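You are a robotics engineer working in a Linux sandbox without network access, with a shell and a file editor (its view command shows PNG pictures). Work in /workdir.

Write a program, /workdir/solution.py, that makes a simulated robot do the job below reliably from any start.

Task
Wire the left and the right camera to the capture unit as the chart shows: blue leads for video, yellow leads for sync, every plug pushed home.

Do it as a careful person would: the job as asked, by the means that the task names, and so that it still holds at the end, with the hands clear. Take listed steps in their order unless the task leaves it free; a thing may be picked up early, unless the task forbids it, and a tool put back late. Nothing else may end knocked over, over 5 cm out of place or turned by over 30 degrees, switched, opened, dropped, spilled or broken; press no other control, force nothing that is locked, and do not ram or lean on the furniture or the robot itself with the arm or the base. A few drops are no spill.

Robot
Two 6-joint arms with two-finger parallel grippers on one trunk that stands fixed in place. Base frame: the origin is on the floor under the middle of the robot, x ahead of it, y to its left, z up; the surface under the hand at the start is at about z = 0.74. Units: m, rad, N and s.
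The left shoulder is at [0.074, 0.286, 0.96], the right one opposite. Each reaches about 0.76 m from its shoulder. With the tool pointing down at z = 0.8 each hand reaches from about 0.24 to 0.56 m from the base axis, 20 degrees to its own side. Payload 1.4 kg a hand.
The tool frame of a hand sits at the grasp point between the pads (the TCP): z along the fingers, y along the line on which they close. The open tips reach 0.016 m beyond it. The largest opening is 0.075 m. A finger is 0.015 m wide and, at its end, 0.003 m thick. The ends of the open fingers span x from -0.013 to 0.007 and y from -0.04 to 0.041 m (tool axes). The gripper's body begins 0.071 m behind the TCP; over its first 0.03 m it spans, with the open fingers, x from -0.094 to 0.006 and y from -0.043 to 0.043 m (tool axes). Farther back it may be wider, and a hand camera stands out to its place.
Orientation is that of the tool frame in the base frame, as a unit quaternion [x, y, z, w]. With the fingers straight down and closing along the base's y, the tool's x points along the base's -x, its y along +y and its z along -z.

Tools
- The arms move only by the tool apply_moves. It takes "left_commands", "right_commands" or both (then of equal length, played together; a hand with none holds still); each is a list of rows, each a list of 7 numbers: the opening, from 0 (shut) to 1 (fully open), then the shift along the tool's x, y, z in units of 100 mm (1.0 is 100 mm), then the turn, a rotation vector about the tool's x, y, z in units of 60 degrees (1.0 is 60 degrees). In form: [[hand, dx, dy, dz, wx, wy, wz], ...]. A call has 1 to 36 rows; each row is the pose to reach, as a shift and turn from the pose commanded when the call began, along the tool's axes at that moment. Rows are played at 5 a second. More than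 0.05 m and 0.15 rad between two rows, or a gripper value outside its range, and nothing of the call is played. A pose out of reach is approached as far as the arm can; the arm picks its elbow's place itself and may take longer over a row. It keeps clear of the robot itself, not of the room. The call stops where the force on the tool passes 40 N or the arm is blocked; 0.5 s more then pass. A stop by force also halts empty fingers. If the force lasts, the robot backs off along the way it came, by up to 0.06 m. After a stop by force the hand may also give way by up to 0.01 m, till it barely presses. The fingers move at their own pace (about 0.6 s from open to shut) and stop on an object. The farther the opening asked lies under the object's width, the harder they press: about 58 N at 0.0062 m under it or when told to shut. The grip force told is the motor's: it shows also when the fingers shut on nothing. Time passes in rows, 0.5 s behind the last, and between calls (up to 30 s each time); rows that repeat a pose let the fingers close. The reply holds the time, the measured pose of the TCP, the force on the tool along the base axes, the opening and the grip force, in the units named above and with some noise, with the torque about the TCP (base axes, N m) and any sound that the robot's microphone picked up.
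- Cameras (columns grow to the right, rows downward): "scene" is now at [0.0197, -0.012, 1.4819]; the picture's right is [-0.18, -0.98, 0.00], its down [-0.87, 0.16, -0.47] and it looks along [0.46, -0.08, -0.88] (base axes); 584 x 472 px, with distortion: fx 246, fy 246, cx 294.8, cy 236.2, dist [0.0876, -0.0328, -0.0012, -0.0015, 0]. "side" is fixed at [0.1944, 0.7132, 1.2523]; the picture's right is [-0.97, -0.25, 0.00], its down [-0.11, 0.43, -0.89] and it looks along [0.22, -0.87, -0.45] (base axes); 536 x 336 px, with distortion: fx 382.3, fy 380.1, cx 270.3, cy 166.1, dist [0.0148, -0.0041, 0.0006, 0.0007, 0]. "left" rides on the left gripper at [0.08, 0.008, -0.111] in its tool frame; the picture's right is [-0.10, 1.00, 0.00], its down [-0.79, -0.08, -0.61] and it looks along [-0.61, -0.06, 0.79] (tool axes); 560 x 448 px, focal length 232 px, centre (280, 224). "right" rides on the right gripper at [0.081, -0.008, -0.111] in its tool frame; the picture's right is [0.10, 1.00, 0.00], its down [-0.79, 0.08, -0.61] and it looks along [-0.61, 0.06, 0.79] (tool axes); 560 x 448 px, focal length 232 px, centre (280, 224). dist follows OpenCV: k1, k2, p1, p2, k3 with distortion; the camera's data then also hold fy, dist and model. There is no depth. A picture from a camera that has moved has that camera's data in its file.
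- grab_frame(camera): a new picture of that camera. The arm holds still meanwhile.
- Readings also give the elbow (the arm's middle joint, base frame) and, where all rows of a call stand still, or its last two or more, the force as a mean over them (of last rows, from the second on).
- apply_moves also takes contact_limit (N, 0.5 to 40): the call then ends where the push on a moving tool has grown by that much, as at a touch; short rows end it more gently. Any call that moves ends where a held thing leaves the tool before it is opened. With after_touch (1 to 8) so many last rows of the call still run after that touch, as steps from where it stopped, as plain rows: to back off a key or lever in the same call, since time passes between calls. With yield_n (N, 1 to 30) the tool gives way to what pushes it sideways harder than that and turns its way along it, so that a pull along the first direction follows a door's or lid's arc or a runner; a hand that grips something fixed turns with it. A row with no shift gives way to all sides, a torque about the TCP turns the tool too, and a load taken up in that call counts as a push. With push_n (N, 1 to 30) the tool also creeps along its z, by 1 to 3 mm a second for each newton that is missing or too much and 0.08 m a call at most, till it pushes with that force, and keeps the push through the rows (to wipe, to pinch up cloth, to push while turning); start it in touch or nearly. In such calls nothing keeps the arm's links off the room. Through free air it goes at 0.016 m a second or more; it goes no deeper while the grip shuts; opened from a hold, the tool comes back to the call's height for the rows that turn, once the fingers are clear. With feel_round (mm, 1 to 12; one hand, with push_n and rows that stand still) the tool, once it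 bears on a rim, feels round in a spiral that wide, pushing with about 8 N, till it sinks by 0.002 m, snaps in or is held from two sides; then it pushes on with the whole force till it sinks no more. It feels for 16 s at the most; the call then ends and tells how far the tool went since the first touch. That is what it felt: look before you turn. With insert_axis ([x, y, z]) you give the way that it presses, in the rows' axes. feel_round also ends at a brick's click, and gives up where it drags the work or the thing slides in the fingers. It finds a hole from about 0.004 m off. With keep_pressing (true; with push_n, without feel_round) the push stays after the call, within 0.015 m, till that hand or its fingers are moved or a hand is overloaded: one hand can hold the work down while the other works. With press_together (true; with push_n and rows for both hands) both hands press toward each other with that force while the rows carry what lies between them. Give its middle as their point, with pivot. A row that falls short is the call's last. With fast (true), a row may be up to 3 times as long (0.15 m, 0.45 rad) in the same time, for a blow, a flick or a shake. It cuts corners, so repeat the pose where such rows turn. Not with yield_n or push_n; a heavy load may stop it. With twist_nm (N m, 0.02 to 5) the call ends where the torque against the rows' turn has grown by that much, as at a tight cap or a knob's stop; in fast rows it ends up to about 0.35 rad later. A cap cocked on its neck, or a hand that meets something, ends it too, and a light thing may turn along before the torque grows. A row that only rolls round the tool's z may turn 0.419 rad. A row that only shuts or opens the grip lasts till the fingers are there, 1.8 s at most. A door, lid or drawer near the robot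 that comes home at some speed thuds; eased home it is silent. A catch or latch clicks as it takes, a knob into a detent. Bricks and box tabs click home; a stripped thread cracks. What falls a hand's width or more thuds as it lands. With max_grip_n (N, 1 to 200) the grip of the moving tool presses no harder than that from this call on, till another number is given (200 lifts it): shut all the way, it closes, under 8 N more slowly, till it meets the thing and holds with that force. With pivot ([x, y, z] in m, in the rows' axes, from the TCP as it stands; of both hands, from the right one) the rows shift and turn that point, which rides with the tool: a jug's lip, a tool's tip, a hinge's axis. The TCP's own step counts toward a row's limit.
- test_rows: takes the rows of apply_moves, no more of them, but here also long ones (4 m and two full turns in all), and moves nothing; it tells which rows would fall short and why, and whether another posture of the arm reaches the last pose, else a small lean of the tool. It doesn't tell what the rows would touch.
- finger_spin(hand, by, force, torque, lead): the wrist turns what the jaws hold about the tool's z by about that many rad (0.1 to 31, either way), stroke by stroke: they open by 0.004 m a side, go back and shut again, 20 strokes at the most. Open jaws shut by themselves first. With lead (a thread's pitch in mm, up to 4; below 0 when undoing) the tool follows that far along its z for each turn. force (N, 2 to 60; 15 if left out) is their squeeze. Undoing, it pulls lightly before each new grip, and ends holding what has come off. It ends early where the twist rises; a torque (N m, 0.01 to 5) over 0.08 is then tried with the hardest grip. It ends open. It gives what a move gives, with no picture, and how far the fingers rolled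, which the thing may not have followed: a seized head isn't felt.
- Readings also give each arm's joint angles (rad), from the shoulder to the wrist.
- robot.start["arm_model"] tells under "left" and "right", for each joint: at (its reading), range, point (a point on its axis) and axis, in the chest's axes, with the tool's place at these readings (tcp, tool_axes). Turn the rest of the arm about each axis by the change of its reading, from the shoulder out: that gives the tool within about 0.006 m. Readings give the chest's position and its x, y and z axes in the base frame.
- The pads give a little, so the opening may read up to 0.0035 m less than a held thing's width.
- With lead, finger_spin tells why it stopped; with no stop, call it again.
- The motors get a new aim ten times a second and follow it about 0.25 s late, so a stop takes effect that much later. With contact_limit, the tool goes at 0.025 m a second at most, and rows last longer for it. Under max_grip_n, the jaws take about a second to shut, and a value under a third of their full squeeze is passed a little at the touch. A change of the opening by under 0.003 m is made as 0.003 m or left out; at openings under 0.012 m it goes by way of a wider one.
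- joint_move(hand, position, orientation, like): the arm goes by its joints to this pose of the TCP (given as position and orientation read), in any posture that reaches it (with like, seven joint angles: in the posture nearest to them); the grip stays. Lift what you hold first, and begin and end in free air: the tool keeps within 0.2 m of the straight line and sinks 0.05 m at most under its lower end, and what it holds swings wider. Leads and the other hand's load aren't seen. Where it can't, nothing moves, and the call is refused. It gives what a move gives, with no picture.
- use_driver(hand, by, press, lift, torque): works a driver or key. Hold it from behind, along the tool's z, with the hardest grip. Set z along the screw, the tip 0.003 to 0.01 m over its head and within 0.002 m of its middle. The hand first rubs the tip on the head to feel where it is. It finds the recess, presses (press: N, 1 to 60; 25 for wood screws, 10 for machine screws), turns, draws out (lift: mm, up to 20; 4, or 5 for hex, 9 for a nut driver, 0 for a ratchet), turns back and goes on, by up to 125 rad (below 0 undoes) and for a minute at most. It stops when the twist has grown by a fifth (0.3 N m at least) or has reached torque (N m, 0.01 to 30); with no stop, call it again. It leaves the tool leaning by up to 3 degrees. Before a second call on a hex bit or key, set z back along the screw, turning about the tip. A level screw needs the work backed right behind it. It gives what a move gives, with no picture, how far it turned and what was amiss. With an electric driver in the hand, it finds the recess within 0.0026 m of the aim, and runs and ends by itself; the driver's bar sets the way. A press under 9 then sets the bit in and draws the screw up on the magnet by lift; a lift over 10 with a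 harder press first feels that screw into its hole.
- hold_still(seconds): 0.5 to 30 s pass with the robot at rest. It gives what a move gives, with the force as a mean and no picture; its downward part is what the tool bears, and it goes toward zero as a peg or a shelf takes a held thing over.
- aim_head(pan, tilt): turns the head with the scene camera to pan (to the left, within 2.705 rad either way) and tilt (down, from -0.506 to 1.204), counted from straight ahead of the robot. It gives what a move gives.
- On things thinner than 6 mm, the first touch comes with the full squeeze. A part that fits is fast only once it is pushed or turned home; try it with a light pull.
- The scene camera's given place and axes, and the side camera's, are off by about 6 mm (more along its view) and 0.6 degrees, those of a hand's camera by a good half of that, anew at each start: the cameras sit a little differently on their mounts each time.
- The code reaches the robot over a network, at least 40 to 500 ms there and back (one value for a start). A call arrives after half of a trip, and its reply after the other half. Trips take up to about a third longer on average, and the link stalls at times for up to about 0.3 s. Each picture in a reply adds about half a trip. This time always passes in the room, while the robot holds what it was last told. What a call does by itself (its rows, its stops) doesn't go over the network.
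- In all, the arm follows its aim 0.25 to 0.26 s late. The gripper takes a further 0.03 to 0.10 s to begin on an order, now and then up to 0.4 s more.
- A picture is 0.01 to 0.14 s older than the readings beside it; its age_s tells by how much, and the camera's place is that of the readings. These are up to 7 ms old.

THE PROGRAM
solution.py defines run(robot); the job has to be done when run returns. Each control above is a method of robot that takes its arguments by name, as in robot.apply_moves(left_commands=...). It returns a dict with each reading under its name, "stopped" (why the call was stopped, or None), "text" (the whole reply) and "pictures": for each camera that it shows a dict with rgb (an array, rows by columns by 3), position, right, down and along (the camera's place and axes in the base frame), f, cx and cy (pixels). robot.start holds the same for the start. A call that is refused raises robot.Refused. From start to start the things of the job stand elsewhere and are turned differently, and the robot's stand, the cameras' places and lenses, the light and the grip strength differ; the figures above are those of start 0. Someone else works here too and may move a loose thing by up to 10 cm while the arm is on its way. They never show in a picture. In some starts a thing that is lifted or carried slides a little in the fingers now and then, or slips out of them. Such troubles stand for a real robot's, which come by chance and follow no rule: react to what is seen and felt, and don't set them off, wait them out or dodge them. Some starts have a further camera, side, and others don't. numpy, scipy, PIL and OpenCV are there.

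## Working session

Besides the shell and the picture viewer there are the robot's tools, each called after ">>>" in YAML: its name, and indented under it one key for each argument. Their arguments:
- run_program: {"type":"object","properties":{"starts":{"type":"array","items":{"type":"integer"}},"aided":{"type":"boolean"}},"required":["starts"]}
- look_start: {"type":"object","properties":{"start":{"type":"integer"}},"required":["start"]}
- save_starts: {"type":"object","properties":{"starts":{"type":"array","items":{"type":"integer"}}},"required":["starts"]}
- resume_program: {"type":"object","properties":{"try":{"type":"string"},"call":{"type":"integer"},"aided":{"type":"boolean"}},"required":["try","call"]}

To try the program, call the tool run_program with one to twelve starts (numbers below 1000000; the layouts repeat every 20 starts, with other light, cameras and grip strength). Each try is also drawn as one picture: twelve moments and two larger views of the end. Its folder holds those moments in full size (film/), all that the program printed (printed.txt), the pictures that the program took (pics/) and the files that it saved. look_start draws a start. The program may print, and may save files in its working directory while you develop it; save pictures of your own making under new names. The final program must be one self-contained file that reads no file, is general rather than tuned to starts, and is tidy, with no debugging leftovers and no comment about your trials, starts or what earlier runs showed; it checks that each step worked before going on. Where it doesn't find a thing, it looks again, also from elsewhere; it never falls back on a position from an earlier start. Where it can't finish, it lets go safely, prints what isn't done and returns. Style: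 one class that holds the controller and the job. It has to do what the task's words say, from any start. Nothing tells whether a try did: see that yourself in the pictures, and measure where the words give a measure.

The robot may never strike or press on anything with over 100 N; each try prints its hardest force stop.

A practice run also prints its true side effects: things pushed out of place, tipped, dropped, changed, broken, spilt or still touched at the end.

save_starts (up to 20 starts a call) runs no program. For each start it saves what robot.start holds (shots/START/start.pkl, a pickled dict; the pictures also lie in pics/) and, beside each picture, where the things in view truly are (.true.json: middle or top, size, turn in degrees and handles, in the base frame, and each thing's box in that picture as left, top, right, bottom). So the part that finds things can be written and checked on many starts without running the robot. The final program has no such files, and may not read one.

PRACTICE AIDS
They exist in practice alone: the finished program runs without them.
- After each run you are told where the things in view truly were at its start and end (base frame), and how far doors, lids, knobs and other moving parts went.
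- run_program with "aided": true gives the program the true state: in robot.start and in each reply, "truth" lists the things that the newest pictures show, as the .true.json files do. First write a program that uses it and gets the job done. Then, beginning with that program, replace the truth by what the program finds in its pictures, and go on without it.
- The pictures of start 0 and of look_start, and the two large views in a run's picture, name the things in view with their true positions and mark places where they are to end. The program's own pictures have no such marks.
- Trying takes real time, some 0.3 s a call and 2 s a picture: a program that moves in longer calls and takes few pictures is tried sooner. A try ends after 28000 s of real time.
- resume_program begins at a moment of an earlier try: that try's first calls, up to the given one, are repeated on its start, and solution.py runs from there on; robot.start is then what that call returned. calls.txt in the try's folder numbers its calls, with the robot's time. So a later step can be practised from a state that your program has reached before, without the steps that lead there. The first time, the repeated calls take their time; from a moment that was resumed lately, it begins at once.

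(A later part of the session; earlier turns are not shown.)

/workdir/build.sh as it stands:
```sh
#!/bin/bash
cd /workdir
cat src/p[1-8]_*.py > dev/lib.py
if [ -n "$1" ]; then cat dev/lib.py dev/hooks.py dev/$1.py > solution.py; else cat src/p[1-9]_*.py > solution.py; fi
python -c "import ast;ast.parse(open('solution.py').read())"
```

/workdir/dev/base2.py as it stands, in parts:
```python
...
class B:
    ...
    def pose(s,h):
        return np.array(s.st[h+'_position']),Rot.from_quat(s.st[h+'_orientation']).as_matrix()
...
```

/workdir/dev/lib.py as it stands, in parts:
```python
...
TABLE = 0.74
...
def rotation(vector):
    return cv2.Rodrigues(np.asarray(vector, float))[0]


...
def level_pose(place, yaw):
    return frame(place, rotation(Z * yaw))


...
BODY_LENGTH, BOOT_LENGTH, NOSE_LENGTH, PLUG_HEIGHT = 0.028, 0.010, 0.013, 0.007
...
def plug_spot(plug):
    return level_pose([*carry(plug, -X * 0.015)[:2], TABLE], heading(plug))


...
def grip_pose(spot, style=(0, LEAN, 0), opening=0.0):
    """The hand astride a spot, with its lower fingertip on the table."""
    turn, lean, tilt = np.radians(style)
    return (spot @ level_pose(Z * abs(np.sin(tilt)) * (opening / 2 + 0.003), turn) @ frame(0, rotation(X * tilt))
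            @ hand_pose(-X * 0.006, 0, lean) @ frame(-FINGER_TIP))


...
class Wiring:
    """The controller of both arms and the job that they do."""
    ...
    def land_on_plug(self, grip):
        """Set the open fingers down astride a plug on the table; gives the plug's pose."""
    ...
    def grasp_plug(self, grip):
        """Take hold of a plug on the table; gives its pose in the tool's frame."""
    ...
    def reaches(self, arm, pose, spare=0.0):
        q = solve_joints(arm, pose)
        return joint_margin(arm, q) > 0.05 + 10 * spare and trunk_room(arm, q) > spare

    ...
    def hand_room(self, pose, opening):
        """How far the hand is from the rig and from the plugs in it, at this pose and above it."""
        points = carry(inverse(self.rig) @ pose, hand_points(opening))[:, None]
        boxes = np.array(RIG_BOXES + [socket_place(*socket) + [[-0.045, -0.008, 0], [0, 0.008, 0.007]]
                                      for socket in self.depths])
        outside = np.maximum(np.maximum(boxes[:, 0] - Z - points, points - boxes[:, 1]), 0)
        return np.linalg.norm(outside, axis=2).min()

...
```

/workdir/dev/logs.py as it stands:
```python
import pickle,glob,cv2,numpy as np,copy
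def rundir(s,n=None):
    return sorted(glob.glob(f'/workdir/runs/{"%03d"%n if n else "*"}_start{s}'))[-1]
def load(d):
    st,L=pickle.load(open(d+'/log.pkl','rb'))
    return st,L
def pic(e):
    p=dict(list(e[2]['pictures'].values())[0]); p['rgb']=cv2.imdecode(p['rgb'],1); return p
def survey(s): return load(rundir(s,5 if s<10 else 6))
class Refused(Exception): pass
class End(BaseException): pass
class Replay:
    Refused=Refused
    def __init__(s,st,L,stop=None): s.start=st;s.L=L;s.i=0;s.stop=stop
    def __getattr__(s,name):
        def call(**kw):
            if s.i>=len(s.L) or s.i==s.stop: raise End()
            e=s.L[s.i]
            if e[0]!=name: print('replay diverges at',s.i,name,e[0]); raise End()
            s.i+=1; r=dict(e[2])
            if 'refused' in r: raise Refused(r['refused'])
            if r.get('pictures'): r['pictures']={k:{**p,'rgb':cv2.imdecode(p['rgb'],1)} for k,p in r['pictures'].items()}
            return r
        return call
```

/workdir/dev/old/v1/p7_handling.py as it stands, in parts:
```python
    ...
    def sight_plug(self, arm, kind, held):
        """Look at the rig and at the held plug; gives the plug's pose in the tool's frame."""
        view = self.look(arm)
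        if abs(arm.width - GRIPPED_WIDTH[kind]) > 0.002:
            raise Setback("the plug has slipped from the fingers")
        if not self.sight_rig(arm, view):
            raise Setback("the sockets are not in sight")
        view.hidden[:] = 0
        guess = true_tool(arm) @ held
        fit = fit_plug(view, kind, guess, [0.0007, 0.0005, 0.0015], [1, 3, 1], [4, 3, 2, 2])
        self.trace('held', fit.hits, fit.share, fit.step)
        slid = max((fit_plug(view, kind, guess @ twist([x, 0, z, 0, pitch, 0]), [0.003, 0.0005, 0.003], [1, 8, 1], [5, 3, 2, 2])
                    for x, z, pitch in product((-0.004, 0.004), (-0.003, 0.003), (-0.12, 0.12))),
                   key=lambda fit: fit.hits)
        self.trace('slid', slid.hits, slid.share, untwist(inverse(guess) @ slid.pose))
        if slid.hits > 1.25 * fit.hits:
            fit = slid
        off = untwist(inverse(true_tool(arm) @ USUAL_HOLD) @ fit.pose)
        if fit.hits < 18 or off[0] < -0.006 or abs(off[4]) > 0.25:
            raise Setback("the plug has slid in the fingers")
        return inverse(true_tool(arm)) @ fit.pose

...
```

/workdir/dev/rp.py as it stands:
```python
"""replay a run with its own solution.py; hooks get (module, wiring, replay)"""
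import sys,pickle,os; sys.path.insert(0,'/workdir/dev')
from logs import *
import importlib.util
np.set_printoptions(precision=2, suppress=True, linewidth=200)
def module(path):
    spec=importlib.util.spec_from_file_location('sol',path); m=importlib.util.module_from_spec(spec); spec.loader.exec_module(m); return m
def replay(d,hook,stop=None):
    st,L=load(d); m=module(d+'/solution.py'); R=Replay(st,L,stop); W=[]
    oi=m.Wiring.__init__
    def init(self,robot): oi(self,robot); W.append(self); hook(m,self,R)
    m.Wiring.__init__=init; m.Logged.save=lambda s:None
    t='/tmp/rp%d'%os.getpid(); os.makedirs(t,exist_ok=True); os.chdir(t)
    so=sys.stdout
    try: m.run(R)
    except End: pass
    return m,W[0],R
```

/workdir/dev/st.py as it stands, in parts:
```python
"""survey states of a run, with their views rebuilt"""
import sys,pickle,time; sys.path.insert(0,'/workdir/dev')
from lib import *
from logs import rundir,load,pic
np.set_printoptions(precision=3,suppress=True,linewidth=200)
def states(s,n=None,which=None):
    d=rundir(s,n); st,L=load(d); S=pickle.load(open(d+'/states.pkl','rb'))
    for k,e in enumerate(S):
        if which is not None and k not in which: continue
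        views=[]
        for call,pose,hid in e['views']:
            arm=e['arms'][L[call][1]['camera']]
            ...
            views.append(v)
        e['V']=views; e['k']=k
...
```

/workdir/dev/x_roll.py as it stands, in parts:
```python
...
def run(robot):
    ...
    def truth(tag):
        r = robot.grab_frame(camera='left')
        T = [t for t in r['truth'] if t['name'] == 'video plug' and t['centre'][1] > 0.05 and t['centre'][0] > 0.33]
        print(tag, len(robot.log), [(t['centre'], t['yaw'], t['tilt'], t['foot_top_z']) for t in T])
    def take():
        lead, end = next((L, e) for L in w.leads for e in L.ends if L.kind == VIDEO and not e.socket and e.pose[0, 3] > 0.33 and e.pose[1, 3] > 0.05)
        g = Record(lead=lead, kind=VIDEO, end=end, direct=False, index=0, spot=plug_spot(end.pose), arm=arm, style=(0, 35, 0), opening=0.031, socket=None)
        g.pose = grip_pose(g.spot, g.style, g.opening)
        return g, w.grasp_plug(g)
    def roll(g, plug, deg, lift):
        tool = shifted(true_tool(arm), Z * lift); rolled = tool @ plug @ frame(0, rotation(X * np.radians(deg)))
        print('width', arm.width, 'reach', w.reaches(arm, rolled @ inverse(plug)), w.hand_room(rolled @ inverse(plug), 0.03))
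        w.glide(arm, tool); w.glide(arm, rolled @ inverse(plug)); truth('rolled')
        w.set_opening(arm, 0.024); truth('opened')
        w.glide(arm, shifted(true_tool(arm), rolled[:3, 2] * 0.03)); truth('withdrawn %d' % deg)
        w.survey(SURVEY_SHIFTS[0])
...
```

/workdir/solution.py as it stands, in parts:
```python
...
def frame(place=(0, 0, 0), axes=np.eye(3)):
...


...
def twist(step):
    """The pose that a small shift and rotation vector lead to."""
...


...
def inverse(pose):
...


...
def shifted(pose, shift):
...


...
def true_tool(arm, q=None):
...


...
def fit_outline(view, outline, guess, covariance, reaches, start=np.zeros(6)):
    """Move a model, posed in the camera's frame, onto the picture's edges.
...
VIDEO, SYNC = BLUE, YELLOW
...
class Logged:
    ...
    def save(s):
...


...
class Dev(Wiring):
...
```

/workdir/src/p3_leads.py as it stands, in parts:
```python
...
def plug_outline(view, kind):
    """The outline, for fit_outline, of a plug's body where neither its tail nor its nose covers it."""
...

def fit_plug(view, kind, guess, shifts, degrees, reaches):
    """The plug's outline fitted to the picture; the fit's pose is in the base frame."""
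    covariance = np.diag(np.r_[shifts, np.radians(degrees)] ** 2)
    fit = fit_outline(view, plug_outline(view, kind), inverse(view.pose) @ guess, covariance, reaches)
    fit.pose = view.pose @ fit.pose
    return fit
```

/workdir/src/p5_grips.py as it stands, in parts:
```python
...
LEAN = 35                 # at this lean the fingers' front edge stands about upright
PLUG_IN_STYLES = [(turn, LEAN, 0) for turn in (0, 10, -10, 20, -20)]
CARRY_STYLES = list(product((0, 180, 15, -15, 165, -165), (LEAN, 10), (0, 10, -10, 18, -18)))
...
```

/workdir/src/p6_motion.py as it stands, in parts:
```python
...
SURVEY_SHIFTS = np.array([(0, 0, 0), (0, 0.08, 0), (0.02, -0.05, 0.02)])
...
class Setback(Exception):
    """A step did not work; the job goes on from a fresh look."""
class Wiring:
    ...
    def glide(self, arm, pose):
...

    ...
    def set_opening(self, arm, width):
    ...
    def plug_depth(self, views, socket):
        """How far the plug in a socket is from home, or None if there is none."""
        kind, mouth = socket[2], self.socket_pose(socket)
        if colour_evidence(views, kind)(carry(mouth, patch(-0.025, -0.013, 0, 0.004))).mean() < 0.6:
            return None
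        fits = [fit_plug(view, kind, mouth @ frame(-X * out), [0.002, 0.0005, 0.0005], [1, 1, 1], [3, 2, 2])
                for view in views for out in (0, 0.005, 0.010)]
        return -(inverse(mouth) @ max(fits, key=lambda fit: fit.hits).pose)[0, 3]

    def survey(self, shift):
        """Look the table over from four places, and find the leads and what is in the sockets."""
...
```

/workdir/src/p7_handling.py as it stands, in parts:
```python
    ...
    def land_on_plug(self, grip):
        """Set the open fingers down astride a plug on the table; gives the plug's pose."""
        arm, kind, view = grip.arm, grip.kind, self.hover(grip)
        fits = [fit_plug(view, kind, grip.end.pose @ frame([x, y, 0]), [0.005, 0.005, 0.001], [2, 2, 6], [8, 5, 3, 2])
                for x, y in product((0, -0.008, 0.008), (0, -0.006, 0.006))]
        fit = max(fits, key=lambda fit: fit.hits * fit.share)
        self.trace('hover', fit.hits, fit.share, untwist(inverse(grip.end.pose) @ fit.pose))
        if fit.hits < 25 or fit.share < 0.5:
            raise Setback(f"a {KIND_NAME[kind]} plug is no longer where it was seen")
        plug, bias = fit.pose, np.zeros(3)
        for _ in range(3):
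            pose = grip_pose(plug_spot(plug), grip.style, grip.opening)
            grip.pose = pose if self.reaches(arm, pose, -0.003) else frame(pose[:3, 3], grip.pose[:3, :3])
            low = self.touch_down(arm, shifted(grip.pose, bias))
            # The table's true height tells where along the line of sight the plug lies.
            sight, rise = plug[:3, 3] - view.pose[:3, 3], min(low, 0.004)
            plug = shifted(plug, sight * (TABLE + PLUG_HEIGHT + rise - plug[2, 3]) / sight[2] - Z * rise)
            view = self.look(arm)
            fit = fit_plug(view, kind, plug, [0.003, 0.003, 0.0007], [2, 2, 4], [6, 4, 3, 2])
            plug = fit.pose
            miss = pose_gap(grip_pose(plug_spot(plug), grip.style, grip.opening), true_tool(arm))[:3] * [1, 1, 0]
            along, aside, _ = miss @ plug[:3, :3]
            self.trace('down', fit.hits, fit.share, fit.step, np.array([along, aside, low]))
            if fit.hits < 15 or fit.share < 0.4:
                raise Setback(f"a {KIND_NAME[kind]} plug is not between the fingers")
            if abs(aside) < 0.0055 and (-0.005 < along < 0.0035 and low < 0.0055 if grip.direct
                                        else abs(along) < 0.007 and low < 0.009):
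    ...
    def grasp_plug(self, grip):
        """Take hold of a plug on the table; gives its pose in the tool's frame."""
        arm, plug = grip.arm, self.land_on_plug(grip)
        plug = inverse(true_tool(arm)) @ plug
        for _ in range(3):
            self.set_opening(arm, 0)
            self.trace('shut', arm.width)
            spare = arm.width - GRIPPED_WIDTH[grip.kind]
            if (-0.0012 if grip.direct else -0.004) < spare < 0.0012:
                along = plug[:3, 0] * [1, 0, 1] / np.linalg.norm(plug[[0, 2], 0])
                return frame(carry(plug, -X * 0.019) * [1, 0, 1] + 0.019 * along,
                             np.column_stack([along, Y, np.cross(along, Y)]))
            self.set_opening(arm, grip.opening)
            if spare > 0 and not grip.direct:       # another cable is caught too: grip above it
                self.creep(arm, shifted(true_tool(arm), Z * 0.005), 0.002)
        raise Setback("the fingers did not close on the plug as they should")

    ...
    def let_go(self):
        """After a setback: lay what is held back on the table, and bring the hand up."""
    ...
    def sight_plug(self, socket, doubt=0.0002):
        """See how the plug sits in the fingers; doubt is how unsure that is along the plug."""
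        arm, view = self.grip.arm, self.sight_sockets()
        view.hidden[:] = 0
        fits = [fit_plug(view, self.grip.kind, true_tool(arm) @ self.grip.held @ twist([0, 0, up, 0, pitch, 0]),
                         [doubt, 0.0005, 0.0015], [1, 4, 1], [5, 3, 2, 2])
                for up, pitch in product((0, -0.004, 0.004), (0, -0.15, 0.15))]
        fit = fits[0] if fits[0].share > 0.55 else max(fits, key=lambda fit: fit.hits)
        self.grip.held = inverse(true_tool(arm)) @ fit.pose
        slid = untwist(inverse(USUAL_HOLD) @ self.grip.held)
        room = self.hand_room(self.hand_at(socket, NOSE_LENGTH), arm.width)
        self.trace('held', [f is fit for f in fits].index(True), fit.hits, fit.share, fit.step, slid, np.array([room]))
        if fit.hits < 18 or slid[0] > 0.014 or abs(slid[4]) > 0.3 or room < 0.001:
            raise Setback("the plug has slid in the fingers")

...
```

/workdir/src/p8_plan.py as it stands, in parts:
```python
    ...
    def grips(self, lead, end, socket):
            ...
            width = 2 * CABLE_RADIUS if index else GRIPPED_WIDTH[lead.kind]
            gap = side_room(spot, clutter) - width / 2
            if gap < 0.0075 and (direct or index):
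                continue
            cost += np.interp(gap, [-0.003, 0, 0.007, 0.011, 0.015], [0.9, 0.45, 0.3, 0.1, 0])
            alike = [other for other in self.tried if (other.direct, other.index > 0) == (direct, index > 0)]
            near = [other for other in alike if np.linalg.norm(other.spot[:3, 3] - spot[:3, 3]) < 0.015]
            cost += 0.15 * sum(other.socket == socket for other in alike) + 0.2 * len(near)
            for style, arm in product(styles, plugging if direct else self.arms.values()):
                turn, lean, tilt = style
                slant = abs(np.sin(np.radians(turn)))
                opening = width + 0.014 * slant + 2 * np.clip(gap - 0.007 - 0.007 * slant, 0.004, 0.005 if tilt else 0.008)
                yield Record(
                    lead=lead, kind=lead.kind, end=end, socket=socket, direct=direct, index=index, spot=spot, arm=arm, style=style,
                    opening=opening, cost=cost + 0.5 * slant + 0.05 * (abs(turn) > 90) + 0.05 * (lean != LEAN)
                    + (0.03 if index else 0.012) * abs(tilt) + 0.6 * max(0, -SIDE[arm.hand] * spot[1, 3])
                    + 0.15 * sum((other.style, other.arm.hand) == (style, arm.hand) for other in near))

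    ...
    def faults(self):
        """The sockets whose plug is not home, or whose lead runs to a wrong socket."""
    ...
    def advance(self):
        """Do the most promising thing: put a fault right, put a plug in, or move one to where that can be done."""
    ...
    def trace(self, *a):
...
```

```bash
cd /workdir; python - <<'E'
def sub(f,a,b):
    s=open(f).read(); assert s.count(a)==1,(f,a,s.count(a)); open(f,'w').write(s.replace(a,b))
s=open('src/p3_leads.py').read()
s=s[:s.index('def fit_plug')]+'''def fit_plug(view, kind, guesses, shifts, degrees, reaches):
    """The plug's outline fitted to the picture from these guesses, of which the first is the likeliest."""
    covariance = np.diag(np.r_[shifts, np.radians(degrees)] ** 2)
    fits = [fit_outline(view, plug_outline(view, kind), inverse(view.pose) @ guess, covariance, reaches)
            for guess in guesses]
    best = max(fits, key=lambda fit: fit.hits * fit.share * (1.4 if fit is fits[0] else 1))
    best.pose = view.pose @ best.pose
    return best


def around(plug, along, aside):
    return [plug @ frame([x, y, 0]) for x, y in product((0, -along, along), (0, -aside, aside))]
'''
open('src/p3_leads.py','w').write(s)
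sub('src/p6_motion.py',"fit_plug(view, kind, mouth @ frame(-X * out), [","fit_plug(view, kind, [mouth @ frame(-X * out)], [")
f='src/p7_handling.py'
sub(f,'''        fits = [fit_plug(view, kind, grip.end.pose @ frame([x, y, 0]), [0.005, 0.005, 0.001], [2, 2, 6], [8, 5, 3, 2])
                for x, y in product((0, -0.008, 0.008), (0, -0.006, 0.006))]
        fit = max(fits, key=lambda fit: fit.hits * fit.share)
''','''        fit = fit_plug(view, kind, around(grip.end.pose, 0.008, 0.006), [0.005, 0.005, 0.001], [2, 2, 6], [8, 5, 3, 2])
''')
sub(f,"fit_plug(view, kind, plug, [0.003,","fit_plug(view, kind, around(plug, 0.004, 0.004), [0.003,")
sub(f,'''        fits = [fit_plug(view, self.grip.kind, true_tool(arm) @ self.grip.held @ twist([0, 0, up, 0, pitch, 0]),
                         [doubt, 0.0005, 0.0015], [1, 4, 1], [5, 3, 2, 2])
                for up, pitch in product((0, -0.004, 0.004), (0, -0.15, 0.15))]
        fit = fits[0] if fits[0].share > 0.55 else max(fits, key=lambda fit: fit.hits)
''','''        guesses = [true_tool(arm) @ self.grip.held @ twist([-0.012, 0, up, 0, pitch, 0]) @ frame(X * 0.012)
                   for up, pitch in product((0, -0.004, 0.004), (0, -0.2, 0.2, -0.45, 0.45))]
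        fit = fit_plug(view, self.grip.kind, guesses, [doubt, 0.0005, 0.0015], [1, 4, 1], [5, 3, 2, 2])
''')
sub(f,"self.trace('held', [f is fit for f in fits].index(True), fit.hits","self.trace('held', fit.hits")
sub(f,'''            self.set_opening(arm, grip.opening)
            if spare > 0''','''            if grip.kind == VIDEO and -0.003 < spare < 0:       # let drop, it is turned back by its cable's twist
                grip.found_rolled = True
                self.glide(arm, shifted(true_tool(arm), Z * 0.02))
                self.set_opening(arm, grip.opening)
                raise Setback("a video plug lies on its side")
            self.set_opening(arm, grip.opening)
            if spare > 0''')
sub('src/p5_grips.py',"PLUG_IN_STYLES = [(turn, LEAN, 0) for turn in (0, 10, -10, 20, -20)]","PLUG_IN_STYLES = list(product((0, 10, -10, 20, -20), [LEAN], (0, 18, -18)))")
f='src/p8_plan.py'
sub(f,'''            for style, arm in product(styles, plugging if direct else self.arms.values()):
                turn, lean, tilt = style
''','''            rolled_at = [other.style[2] for other in alike if other.socket == socket and other.found_rolled]
            for style, arm in product(styles, plugging if direct else self.arms.values()):
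                turn, lean, tilt = style
                if direct and tilt and not rolled_at:
                    continue
''')
sub(f,"opening=opening, cost=cost + 0.5 * slant +","opening=opening, found_rolled=False,\n                    cost=cost + 0.5 * rolled_at.count(tilt) + 0.5 * slant +")
sub(f,"0.005 if tilt else 0.008)","0.005 if tilt and not direct else 0.008)")
E
cat > dev/x_resume.py <<'E'


def run(robot):
    d, k, rounds = RESUME
    robot = Logged(robot)
    S = pickle.load(open('/workdir/runs/%s/states.pkl' % d, 'rb'))[k]
    keep, robot.start = robot.start, pickle.load(open('/workdir/runs/%s/log.pkl' % d, 'rb'))[0]
    w = Dev(robot); robot.start = keep
    w.out = open('trace.txt', 'w'); w.states = []
    w.rig, w.arms, w.depths, w.leads = S['rig'], S['arms'], S['depths'], S['leads']
    setbacks = 0
    try:
        for _ in range(rounds):
            try:
                w.survey(SURVEY_SHIFTS[setbacks % 3])
                if len(w.depths) == 8 and not w.faults(): break
                w.advance(); w.grip, setbacks = None, 0
            except Setback as e:
                print('Setback', e); w.trace('SETBACK', e); setbacks += w.grip is None; w.let_go()
    finally:
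        robot.save(); w.out.close(); pickle.dump(w.states, open('states.pkl', 'wb'))
E
./build.sh x_resume; echo "RESUME = ('015_start19', 3, 4)" >> solution.py
```

```text
(no output)
```

>>> resume_program:
  try: "015_start19"
  call: 106
  aided: true

```text
start 19: the program ran to its end; ended at 417 s after 77 calls; force stops 0; side effects: none; picture: runs/018_start19/film.png
truly, at the start (base frame, m): video lead middle [0.231, 0.068, 0.743]; video plug middle [0.249, 0.316, 0.747], turned -4.0 degrees; video plug middle [0.213, -0.18, 0.747], turned 176.0 degrees; sync lead middle [0.416, 0.203, 0.743]; sync plug middle [0.391, 0.462, 0.747], turned 1.0 degrees; sync plug middle [0.49, -0.045, 0.747], turned -155.0 degrees; video lead middle [0.401, -0.033, 0.743]; video plug middle [0.431, 0.213, 0.747], turned -14.0 degrees; video plug middle [0.386, -0.28, 0.747], turned 177.0 degrees; sync lead middle [0.377, 0.122, 0.743]; sync plug middle [0.345, 0.381, 0.747], turned 7.0 degrees; sync plug middle [0.414, -0.136, 0.747], turned -168.0 degrees
truly, at the end (base frame, m): video lead middle [0.231, 0.068, 0.743]; video plug middle [0.249, 0.316, 0.747], turned -4.0 degrees; video plug middle [0.213, -0.18, 0.747], turned 176.0 degrees; sync lead middle [0.394, 0.163, 0.757]; sync plug middle [0.473, 0.312, 0.8], turned -90.0 degrees; sync plug middle [0.49, -0.059, 0.747], turned -154.0 degrees; video lead middle [0.382, 0.008, 0.757]; video plug middle [0.42, 0.24, 0.751], turned -7.0 degrees; video plug middle [0.472, -0.132, 0.8], turned -90.0 degrees; sync lead middle [0.374, 0.121, 0.744]; sync plug middle [0.345, 0.381, 0.747], turned 7.0 degrees; sync plug middle [0.414, -0.136, 0.747], turned -168.0 degrees; wiring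 chart middle [0.745, 0.118, 0.873], turned -89.0 degrees
Setback a video plug lies on its side
Setback a video plug lies on its side
Setback a video plug is no longer where it was seen
```

```bash
cd /workdir; cut -c1-170 runs/018_start19/trace.txt
```

```text
8 SURVEY 0 0 c7 byinf pp | 0 c21 byinf pS | 1 c21 by17 pp | 1 c25 by17 pS [-0.3 -0.5]
8 PLUG IN -0.7 ('unit', 'right', 0) left (0, 35, 0) 0.0312 [427.5 211.9 747. ] 84.0
12 hover 35 0.5833 [ 13.8   2.1  -3.7  -7.2 -25.4 -39.9]
13 touch 0.003 [ 0.9 -4.1  1.   2.2  4.9 -8.5] [-0.3 -5.4 10. ]
15 down 45 0.6818 [  0.4   1.5  -1.7 -53.  -51.1 -57.7] [1.3 0.4 1. ]
16 shut 0.0131
18 SETBACK a video plug lies on its side
29 SURVEY 1 0 c7 byinf pp | 0 c20 byinf pS | 1 c21 by18 pp | 1 c25 by18 pS [-0.3 -0.5]
29 PLUG IN -0.05 ('unit', 'right', 0) left (-10, 35, -18) 0.0336 [425.5 213.9 747. ] 84.0
33 hover 36 0.5625 [  3.2   0.3   0.6  46.4 -17.5 -46.5]
34 touch 0.003 [-1.7 -0.9  1.   6.1  8.1 -5.4] [-1.6 -2.   7.8]
35 down 40 0.6452 [  0.5  -1.4   0.6  28.9  10.8 -44.5] [-1.3  1.7  1. ]
36 shut 0.013
38 SETBACK a video plug lies on its side
49 SURVEY 2 0 c7 byinf pp | 0 c21 byinf pS | 1 c20 by18 pp | 1 c26 by18 pS [-0.3 -0.5]
49 SHIFT 0.0 ('unit', 'right', 0) left 0 (0, 35, 0) 0.0312 [417.5 215.9 747. ] 84.0 [ 4.2 39.8  0.  -0.  -0.  -0. ]
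53 hover 30 0.5172 [ 15.7   3.4  -3.5  23.  -30.1   2.6]
54 touch 0.003 [ -0.   -4.3   1.1  -1.9   0.5 -12. ] [ 0.7 -2.4  7.9]
55 down 44 0.6471 [  3.   -2.3  -1.4   6.3 -86.7 -47. ] [2.2 0.5 1.1]
56 shut 0.0131
70 SURVEY 3 0 c7 byinf pp | 0 c22 byinf pS | 1 c20 by19 pp | 1 c24 by19 pS [-0.2 -0.6]
70 PLUG IN -0.01 ('unit', 'right', 0) left (-20, 35, 18) 0.036 [432.9 243.7 747. ] 78.0
74 hover 28 0.4242 [   8.2    3.7   -0.9 -147.1  -66.2  140.3]
74 SETBACK a video plug is no longer where it was seen
```

```bash
cd /workdir/dev; cat > hov.py <<'E'
"""dump all hover fits of video plugs, with the truth"""
from rp import *
dump=[]
for a in sys.argv[1:]:
    n,s=map(int,a.split(':')); d=rundir(s,n); seen=set()
    def hook(m,w,R):
        o=m.fit_plug
        def fp(view,kind,guess,*r):
            if r[2][0]==8 and kind==0 and R.i not in seen:
                seen.add(R.i); g=guess[0] if isinstance(guess,list) else guess
                T=[t for t in R.L[R.i-1][2]['truth'] if t['name']=='video plug']
                t=min(T,key=lambda t:np.linalg.norm(g[:3,3]-t['centre']))
                dump.append((a,R.i,view,g,t))
            return o(view,kind,guess,*r)
        m.fit_plug=fp
        S=pickle.load(open(d+'/states.pkl','rb')); it=iter([e['leads'] for e in S for _ in (0,1)])
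        m.find_leads=lambda views,tint,kind,seated:[L for L in next(it) if L.kind==kind]
    try: replay(d,hook)
    except Exception as e: print(a,repr(e))
pickle.dump(dump,open('/tmp/hov%s.pkl'%sys.argv[1].replace(':','_'),'wb'))
E
export OMP_NUM_THREADS=1; (python hov.py 18:19 15:19 15:0 >/dev/null & python hov.py 15:2 15:3 15:13 >/dev/null; wait); cat > t21.py <<'E'
from st import *
import glob
for f in glob.glob('/tmp/hov*.pkl'):
  for a,c,view,g,t in pickle.load(open(f,'rb')):
    out=[]
    for roll in (0,45,-45,90):
        r=np.radians(roll); h=PLUG_HEIGHT*(abs(np.cos(r))+1.13*abs(np.sin(r))-1)
        G=[p@frame(Z*h,rotation(X*r)) for p in around(g,0.008,0.006)]
        fit=fit_plug(view,VIDEO,G,[0.005,0.002,0.002] if roll else [0.005,0.005,0.001],[8,4,4] if roll else [2,2,6],[8,5,3,2])
        out.append('%d/%.2f r%.0f'%(fit.hits,fit.share,np.degrees(np.arctan2(fit.pose[2,1],fit.pose[2,2]))))
    print(a,c,'top',t['foot_top_z'],t['yaw'],' | '.join(out))
E
python t21.py
```

```text
18:19 12 top [0.74, 0.757] 81.0 35/0.58 r-0 | 56/0.93 r86 | 44/0.75 r-2 | 59/0.95 r87
18:19 33 top [0.74, 0.758] 0.0 36/0.56 r3 | 59/0.95 r98 | 62/0.97 r-80 | 63/0.98 r98
18:19 53 top [0.74, 0.758] 31.0 30/0.52 r1 | 52/0.87 r5 | 57/0.95 r-87 | 60/0.98 r92
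18:19 74 top [0.739, 0.762] -7.0 28/0.42 r-9 | 54/0.90 r59 | 58/0.94 r-31 | 36/0.55 r85
15:19 61 top [0.74, 0.754] 177.0 62/1.00 r-0 | 41/0.66 r78 | 63/1.00 r-1 | 40/0.68 r88
15:19 89 top [0.74, 0.756] 10.0 45/0.75 r-5 | 47/0.75 r76 | 51/0.81 r-86 | 55/0.90 r91
15:19 110 top [0.74, 0.757] 81.0 43/0.72 r2 | 56/0.90 r86 | 48/0.77 r-3 | 55/0.89 r88
15:19 133 top [0.74, 0.757] 81.0 47/0.75 r0 | 29/0.51 r54 | 42/0.68 r-0 | 60/0.97 r93
15:19 156 top [0.74, 0.757] 73.0 39/0.62 r2 | 47/0.77 r87 | 41/0.65 r0 | 49/0.79 r89
15:19 179 top [0.74, 0.759] -7.0 35/0.62 r-10 | 54/0.92 r70 | 57/0.98 r-18 | 48/0.83 r71
15:19 299 top [0.74, 0.754] -4.0 51/0.81 r-1 | 52/0.84 r1 | 52/0.80 r-87 | 44/0.80 r91
15:19 329 top [0.74, 0.754] 171.0 36/0.90 r-0 | 34/0.83 r4 | 33/0.80 r-19 | 38/0.86 r100
15:19 347 top [0.74, 0.754] 171.0 49/0.98 r1 | 48/0.96 r3 | 42/0.82 r-75 | 37/0.71 r92
15:19 368 top [0.74, 0.754] -174.0 61/1.00 r-1 | 41/0.66 r10 | 62/1.00 r-3 | 58/0.94 r88
15:0 175 top [0.74, 0.754] -9.0 61/0.92 r0 | 51/0.82 r2 | 62/0.94 r-2 | 42/0.70 r92
15:0 206 top [0.74, 0.754] -171.0 38/0.60 r1 | 30/0.54 r10 | 42/0.67 r-2 | 42/0.71 r97
15:0 257 top [0.74, 0.754] -160.0 54/0.87 r-2 | 40/0.65 r2 | 32/0.54 r-78 | 46/0.72 r89
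15:0 286 top [0.74, 0.754] 175.0 42/0.76 r0 | 33/0.61 r69 | 39/0.70 r-80 | 42/0.78 r87
15:0 307 top [0.74, 0.754] -170.0 60/0.95 r0 | 46/0.72 r5 | 52/0.80 r-5 | 58/0.88 r91
15:0 335 top [0.74, 0.754] -3.0 44/0.73 r0 | 48/0.89 r88 | 42/0.64 r-77 | 42/0.76 r84
15:2 90 top [0.74, 0.754] -2.0 58/0.94 r0 | 39/0.63 r4 | 57/0.92 r-2 | 51/0.89 r91
15:2 118 top [0.74, 0.754] -166.0 59/1.00 r0 | 58/0.97 r2 | 49/0.96 r-3 | 55/0.83 r93
15:2 139 top [0.74, 0.754] -166.0 61/1.00 r-0 | 59/0.98 r2 | 62/1.00 r-1 | 44/0.81 r93
15:2 173 top [0.74, 0.754] -161.0 60/1.00 r1 | 60/1.00 r1 | 60/1.00 r-0 | 45/0.82 r88
15:2 286 top [0.74, 0.754] 179.0 60/1.00 r0 | 60/1.00 r2 | 60/1.00 r-1 | 57/0.90 r96
15:2 306 top [0.74, 0.754] 176.0 47/0.98 r0 | 49/1.00 r3 | 42/0.81 r-83 | 34/0.71 r102
15:2 329 top [0.74, 0.754] 175.0 61/1.00 r-0 | 56/0.86 r3 | 48/0.77 r-5 | 42/0.76 r95
15:2 360 top [0.74, 0.754] 4.0 58/0.91 r-0 | 55/0.92 r1 | 58/0.92 r-1 | 49/0.82 r91
15:3 93 top [0.74, 0.754] -42.0 59/0.92 r1 | 59/0.92 r2 | 37/0.60 r-80 | 46/0.78 r92
15:3 121 top [0.74, 0.754] -169.0 54/0.86 r0 | 52/0.81 r89 | 54/0.86 r-2 | 50/0.78 r91
15:3 261 top [0.74, 0.754] 179.0 40/0.71 r-2 | 44/0.80 r4 | 47/0.87 r-88 | 47/0.85 r90
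15:3 287 top [0.74, 0.754] 179.0 62/1.00 r1 | 51/0.81 r6 | 46/0.73 r-7 | 58/0.98 r92
15:3 316 top [0.74, 0.754] 5.0 40/0.85 r0 | 35/0.69 r10 | 36/0.61 r-76 | 38/0.72 r82
15:3 334 top [0.74, 0.754] 5.0 42/0.91 r-0 | 32/0.63 r42 | 30/0.59 r-44 | 33/0.75 r79
15:3 359 top [0.738, 0.76] -18.0 47/0.84 r-3 | 40/0.73 r2 | 34/0.60 r-57 | 46/0.81 r87
15:13 30 top [0.74, 0.754] -169.0 63/1.00 r1 | 45/0.70 r7 | 59/0.95 r-87 | 45/0.79 r89
15:13 58 top [0.74, 0.754] -5.0 67/0.92 r-0 | 68/0.93 r5 | 66/0.90 r-9 | 58/0.75 r90
15:13 79 top [0.74, 0.755] -13.0 60/0.92 r1 | 61/0.94 r3 | 38/0.59 r-72 | 44/0.72 r95
15:13 244 top [0.74, 0.754] -5.0 74/1.00 r1 | 73/0.99 r2 | 54/0.75 r-9 | 59/0.78 r96
15:13 266 top [0.74, 0.754] -18.0 56/0.85 r-1 | 56/0.86 r1 | 53/0.83 r-2 | 55/0.80 r92
15:13 299 top [0.74, 0.754] 173.0 59/0.95 r0 | 60/0.98 r2 | 51/0.85 r-5 | 47/0.81 r90
15:13 321 top [0.74, 0.754] -167.0 57/0.93 r-0 | 56/0.90 r2 | 57/0.97 r-1 | 58/0.94 r92
```

```bash
cd /workdir; python - <<'E'
s=open('dev/x_roll.py').read()
a=s.index("    def roll("); b=s.index("    finally")
s=s[:a]+'''    try:
        w.leads = S['leads']
        g, plug = take()
        for goal in ((0.30, 0.13, 90), (0.30, 0.05, 45)):
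            p = grip_pose(level_pose((goal[0], goal[1], TABLE), np.radians(goal[2])))
            print('width', arm.width, w.reaches(arm, p))
            w.glide(arm, shifted(true_tool(arm), Z * 0.022)); w.glide(arm, shifted(p, Z * 0.018)); truth('carried')
            w.set_opening(arm, 0.031); truth('opened'); w.glide(arm, shifted(p, Z * 0.05)); truth('up')
            w.survey(SURVEY_SHIFTS[0]); g, plug = take()
        print('width', arm.width)
'''+s[b:]
s=s.replace("e.pose[0, 3] > 0.33 and e.pose[1, 3] > 0.05","e.pose[0, 3] > 0.27 and 0.0 < e.pose[1, 3] < 0.26").replace("t['centre'][1] > 0.05 and t['centre'][0] > 0.33","0 < t['centre'][1] < 0.26 and t['centre'][0] > 0.27")
s=s.replace("return g, w.grasp_plug(g)","p = w.land_on_plug(g); w.set_opening(arm, 0); return g, p")
open('dev/x_roll.py','w').write(s)
E
./build.sh x_roll
```

```text
(no output)
```

>>> resume_program:
  try: "015_start19"
  call: 106
  aided: true

```text
start 19: the program crashed; ended at 252 s after 8 calls; force stops 0; side effects: sw lead2 a is still touched; picture: runs/019_start19/film.png
truly, at the start (base frame, m): video lead middle [0.231, 0.068, 0.743]; video plug middle [0.249, 0.316, 0.747], turned -4.0 degrees; video plug middle [0.213, -0.18, 0.747], turned 176.0 degrees; sync lead middle [0.416, 0.203, 0.743]; sync plug middle [0.391, 0.462, 0.747], turned 1.0 degrees; sync plug middle [0.49, -0.045, 0.747], turned -155.0 degrees; video lead middle [0.401, -0.033, 0.743]; video plug middle [0.431, 0.213, 0.747], turned -14.0 degrees; video plug middle [0.386, -0.28, 0.747], turned 177.0 degrees; sync lead middle [0.377, 0.122, 0.743]; sync plug middle [0.345, 0.381, 0.747], turned 7.0 degrees; sync plug middle [0.414, -0.136, 0.747], turned -168.0 degrees
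truly, at the end (base frame, m): video lead middle [0.231, 0.068, 0.743]; video plug middle [0.249, 0.316, 0.747], turned -4.0 degrees; video plug middle [0.213, -0.18, 0.747], turned 176.0 degrees; sync lead middle [0.396, 0.164, 0.756]; sync plug middle [0.473, 0.312, 0.8], turned -90.0 degrees; sync plug middle [0.489, -0.059, 0.747], turned -157.0 degrees; video lead middle [0.38, -0.013, 0.761]; video plug middle [0.42, 0.21, 0.766], turned 99.0 degrees; video plug middle [0.472, -0.132, 0.8], turned -90.0 degrees; sync lead middle [0.376, 0.121, 0.744]; sync plug middle [0.346, 0.381, 0.747], turned 7.0 degrees; sync plug middle [0.415, -0.136, 0.747], turned -170.0 degrees; wiring chart middle [0.745, 0.118, 0.873], turned -89.0 degrees
width 0.0131 False
Traceback (most recent call last):
  File "solution.py", line 1599, in run
    w.glide(arm, shifted(true_tool(arm), Z * 0.022)); w.glide(arm, shifted(p, Z * 0.018)); truth('carried')
                                                      ~~~~~~~^^^^^^^^^^^^^^^^^^^^^^^^^^^^
  File "solution.py", line 921, in glide
    self.follow(arm, self.line(arm, pose), 0.025)
                     ~~~~~~~~~^^^^^^^^^^^
  File "solution.py", line 917, in line
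    path.append(self.joints_for(arm, between, path[-1]))
                ~~~~~~~~~~~~~~~^^^^^^^^^^^^^^^^^^^^^^^^
  File "solution.py", line 893, in joints_for
    raise Setback(f"a pose is out of the {arm.hand} arm's reach")
<run_path>.Setback: a pose is out of the left arm's reach
```

```bash
cd /workdir; sed -i 's/((0.30, 0.13, 90), (0.30, 0.05, 45))/((0.32, 0.16, 65), (0.31, 0.06, 45))/' dev/x_roll.py; ./build.sh x_roll
```

```text
(no output)
```

>>> resume_program:
  try: "015_start19"
  call: 106
  aided: true

```text
start 19: the program crashed; ended at 286 s after 23 calls; force stops 0; side effects: none; picture: runs/020_start19/film.png
truly, at the start (base frame, m): video lead middle [0.231, 0.068, 0.743]; video plug middle [0.249, 0.316, 0.747], turned -4.0 degrees; video plug middle [0.213, -0.18, 0.747], turned 176.0 degrees; sync lead middle [0.416, 0.203, 0.743]; sync plug middle [0.391, 0.462, 0.747], turned 1.0 degrees; sync plug middle [0.49, -0.045, 0.747], turned -155.0 degrees; video lead middle [0.401, -0.033, 0.743]; video plug middle [0.431, 0.213, 0.747], turned -14.0 degrees; video plug middle [0.386, -0.28, 0.747], turned 177.0 degrees; sync lead middle [0.377, 0.122, 0.743]; sync plug middle [0.345, 0.381, 0.747], turned 7.0 degrees; sync plug middle [0.414, -0.136, 0.747], turned -168.0 degrees
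truly, at the end (base frame, m): video lead middle [0.231, 0.068, 0.743]; video plug middle [0.249, 0.316, 0.747], turned -4.0 degrees; video plug middle [0.213, -0.18, 0.747], turned 176.0 degrees; sync lead middle [0.386, 0.157, 0.758]; sync plug middle [0.473, 0.312, 0.8], turned -90.0 degrees; sync plug middle [0.489, -0.059, 0.747], turned -145.0 degrees; video lead middle [0.34, -0.047, 0.758]; video plug middle [0.315, 0.173, 0.748], turned 37.0 degrees; video plug middle [0.472, -0.132, 0.8], turned -90.0 degrees; sync lead middle [0.343, 0.103, 0.744]; sync plug middle [0.35, 0.361, 0.747], turned 0.0 degrees; sync plug middle [0.409, -0.134, 0.747], turned -143.0 degrees
width 0.013 True
carried 10 [([0.312, 0.163, 0.763], 54.0, 89, [0.755, 0.772])]
opened 12 [([0.315, 0.173, 0.748], 37.0, 90, [0.74, 0.756])]
up 14 [([0.315, 0.173, 0.748], 37.0, 90, [0.74, 0.756])]
Traceback (most recent call last):
  File "solution.py", line 1601, in run
    w.survey(SURVEY_SHIFTS[0]); g, plug = take()
                                          ~~~~^^
  File "solution.py", line 1592, in take
    p = w.land_on_plug(g); w.set_opening(arm, 0); return g, p
  File "solution.py", line 1101, in land_on_plug
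    arm, kind, view = grip.arm, grip.kind, self.hover(grip)
                                           ~~~~~~~~~~^^^^^^
  File "solution.py", line 1082, in hover
    self.travel(grip.arm, shifted(grip.pose, HOVER + Z * 0.01))
    ~~~~~~~~~~~^^^^^^^^^^^^^^^^^^^^^^^^^^^^^^^^^^^^^^^^^^^^^^^^
  File "solution.py", line 942, in travel
    goal = self.joints_for(arm, pose)
  File "solution.py", line 893, in joints_for
    raise Setback(f"a pose is out of the {arm.hand} arm's reach")
<run_path>.Setback: a pose is out of the left arm's reach
```

```bash
cd /workdir/dev; python - <<'E'
from st import *
S=pickle.load(open('/workdir/runs/015_start19/states.pkl','rb'))[3]
w=Wiring.__new__(Wiring); w.rig=S['rig']; w.depths=S['depths']; arm=S['arms']['left']
print(arm.limits)
for x,y,h in ((0.42,0.21,84),(0.32,0.16,65),(0.36,0.16,0),(0.40,0.10,0),(0.36,0.25,0),(0.36,0.25,45),(0.36,0.0,0),(0.36,-0.1,-80),(0.33,0.35,90)):
  for lean in (35,10):
    plug=level_pose((x,y,TABLE+0.022),np.radians(h)); held=inverse(grip_pose(plug_spot(plug),(0,lean,0)))@shifted(plug,-Z*0.015)
    print((x,y,h),lean,[(r if w.reaches(arm,g) and w.hand_room(g,0.03)>0.005 else 'R' if w.reaches(arm,g) else '-') for r in range(-90,91,15) for g in [plug@frame(0,rotation(X*np.radians(r)))@inverse(held)]])
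E
```

```text
[[-2.583  3.019]
 [-1.536  2.059]
 [ 0.035  3.054]
 [-1.536  1.536]
 [ 0.035  3.107]
 [-2.059  2.059]]
(0.42, 0.21, 84) 35 ['-', '-', '-', '-', '-', '-', 0, 15, '-', '-', '-', '-', '-']
(0.42, 0.21, 84) 10 ['-', '-', '-', -45, -30, -15, 0, 15, 'R', '-', '-', '-', '-']
(0.32, 0.16, 65) 35 ['-', '-', '-', '-', '-', '-', 0, 15, 30, '-', '-', '-', '-']
(0.32, 0.16, 65) 10 ['-', '-', '-', '-', -30, -15, 0, 15, 30, '-', '-', '-', '-']
(0.36, 0.16, 0) 35 ['-', '-', '-', -45, -30, -15, 0, 15, 30, 45, 60, 75, '-']
(0.36, 0.16, 0) 10 ['-', -75, -60, -45, -30, -15, 0, 15, 30, 45, 60, '-', '-']
(0.4, 0.1, 0) 35 ['-', '-', -60, -45, -30, -15, 0, 15, 30, 45, 60, '-', '-']
(0.4, 0.1, 0) 10 ['-', -75, -60, -45, -30, -15, 0, 15, 30, 45, '-', '-', '-']
(0.36, 0.25, 0) 35 ['-', '-', -60, -45, -30, -15, 0, 15, 30, 45, 60, 75, '-']
(0.36, 0.25, 0) 10 ['-', -75, -60, -45, -30, -15, 0, 15, 30, 45, 60, 75, '-']
(0.36, 0.25, 45) 35 ['-', '-', '-', '-', -30, -15, 0, 15, 30, 45, '-', '-', '-']
(0.36, 0.25, 45) 10 ['-', '-', -60, -45, -30, -15, 0, 15, 30, 45, '-', '-', '-']
(0.36, 0.0, 0) 35 ['-', '-', '-', -45, -30, -15, 0, 15, 30, 45, '-', '-', '-']
(0.36, 0.0, 0) 10 ['-', -75, -60, -45, -30, -15, 0, 15, 30, '-', '-', '-', '-']
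(0.36, -0.1, -80) 35 ['-', '-', -60, -45, -30, -15, 0, 15, 30, 45, 60, 75, '-']
(0.36, -0.1, -80) 10 ['-', '-', '-', '-', '-', -15, 0, 15, 30, 45, 60, 75, 90]
(0.33, 0.35, 90) 35 ['-', '-', '-', '-', -30, -15, 0, 15, 30, 45, '-', '-', '-']
(0.33, 0.35, 90) 10 ['-', '-', '-', '-', -30, -15, 0, 15, 30, 45, '-', '-', '-']
```

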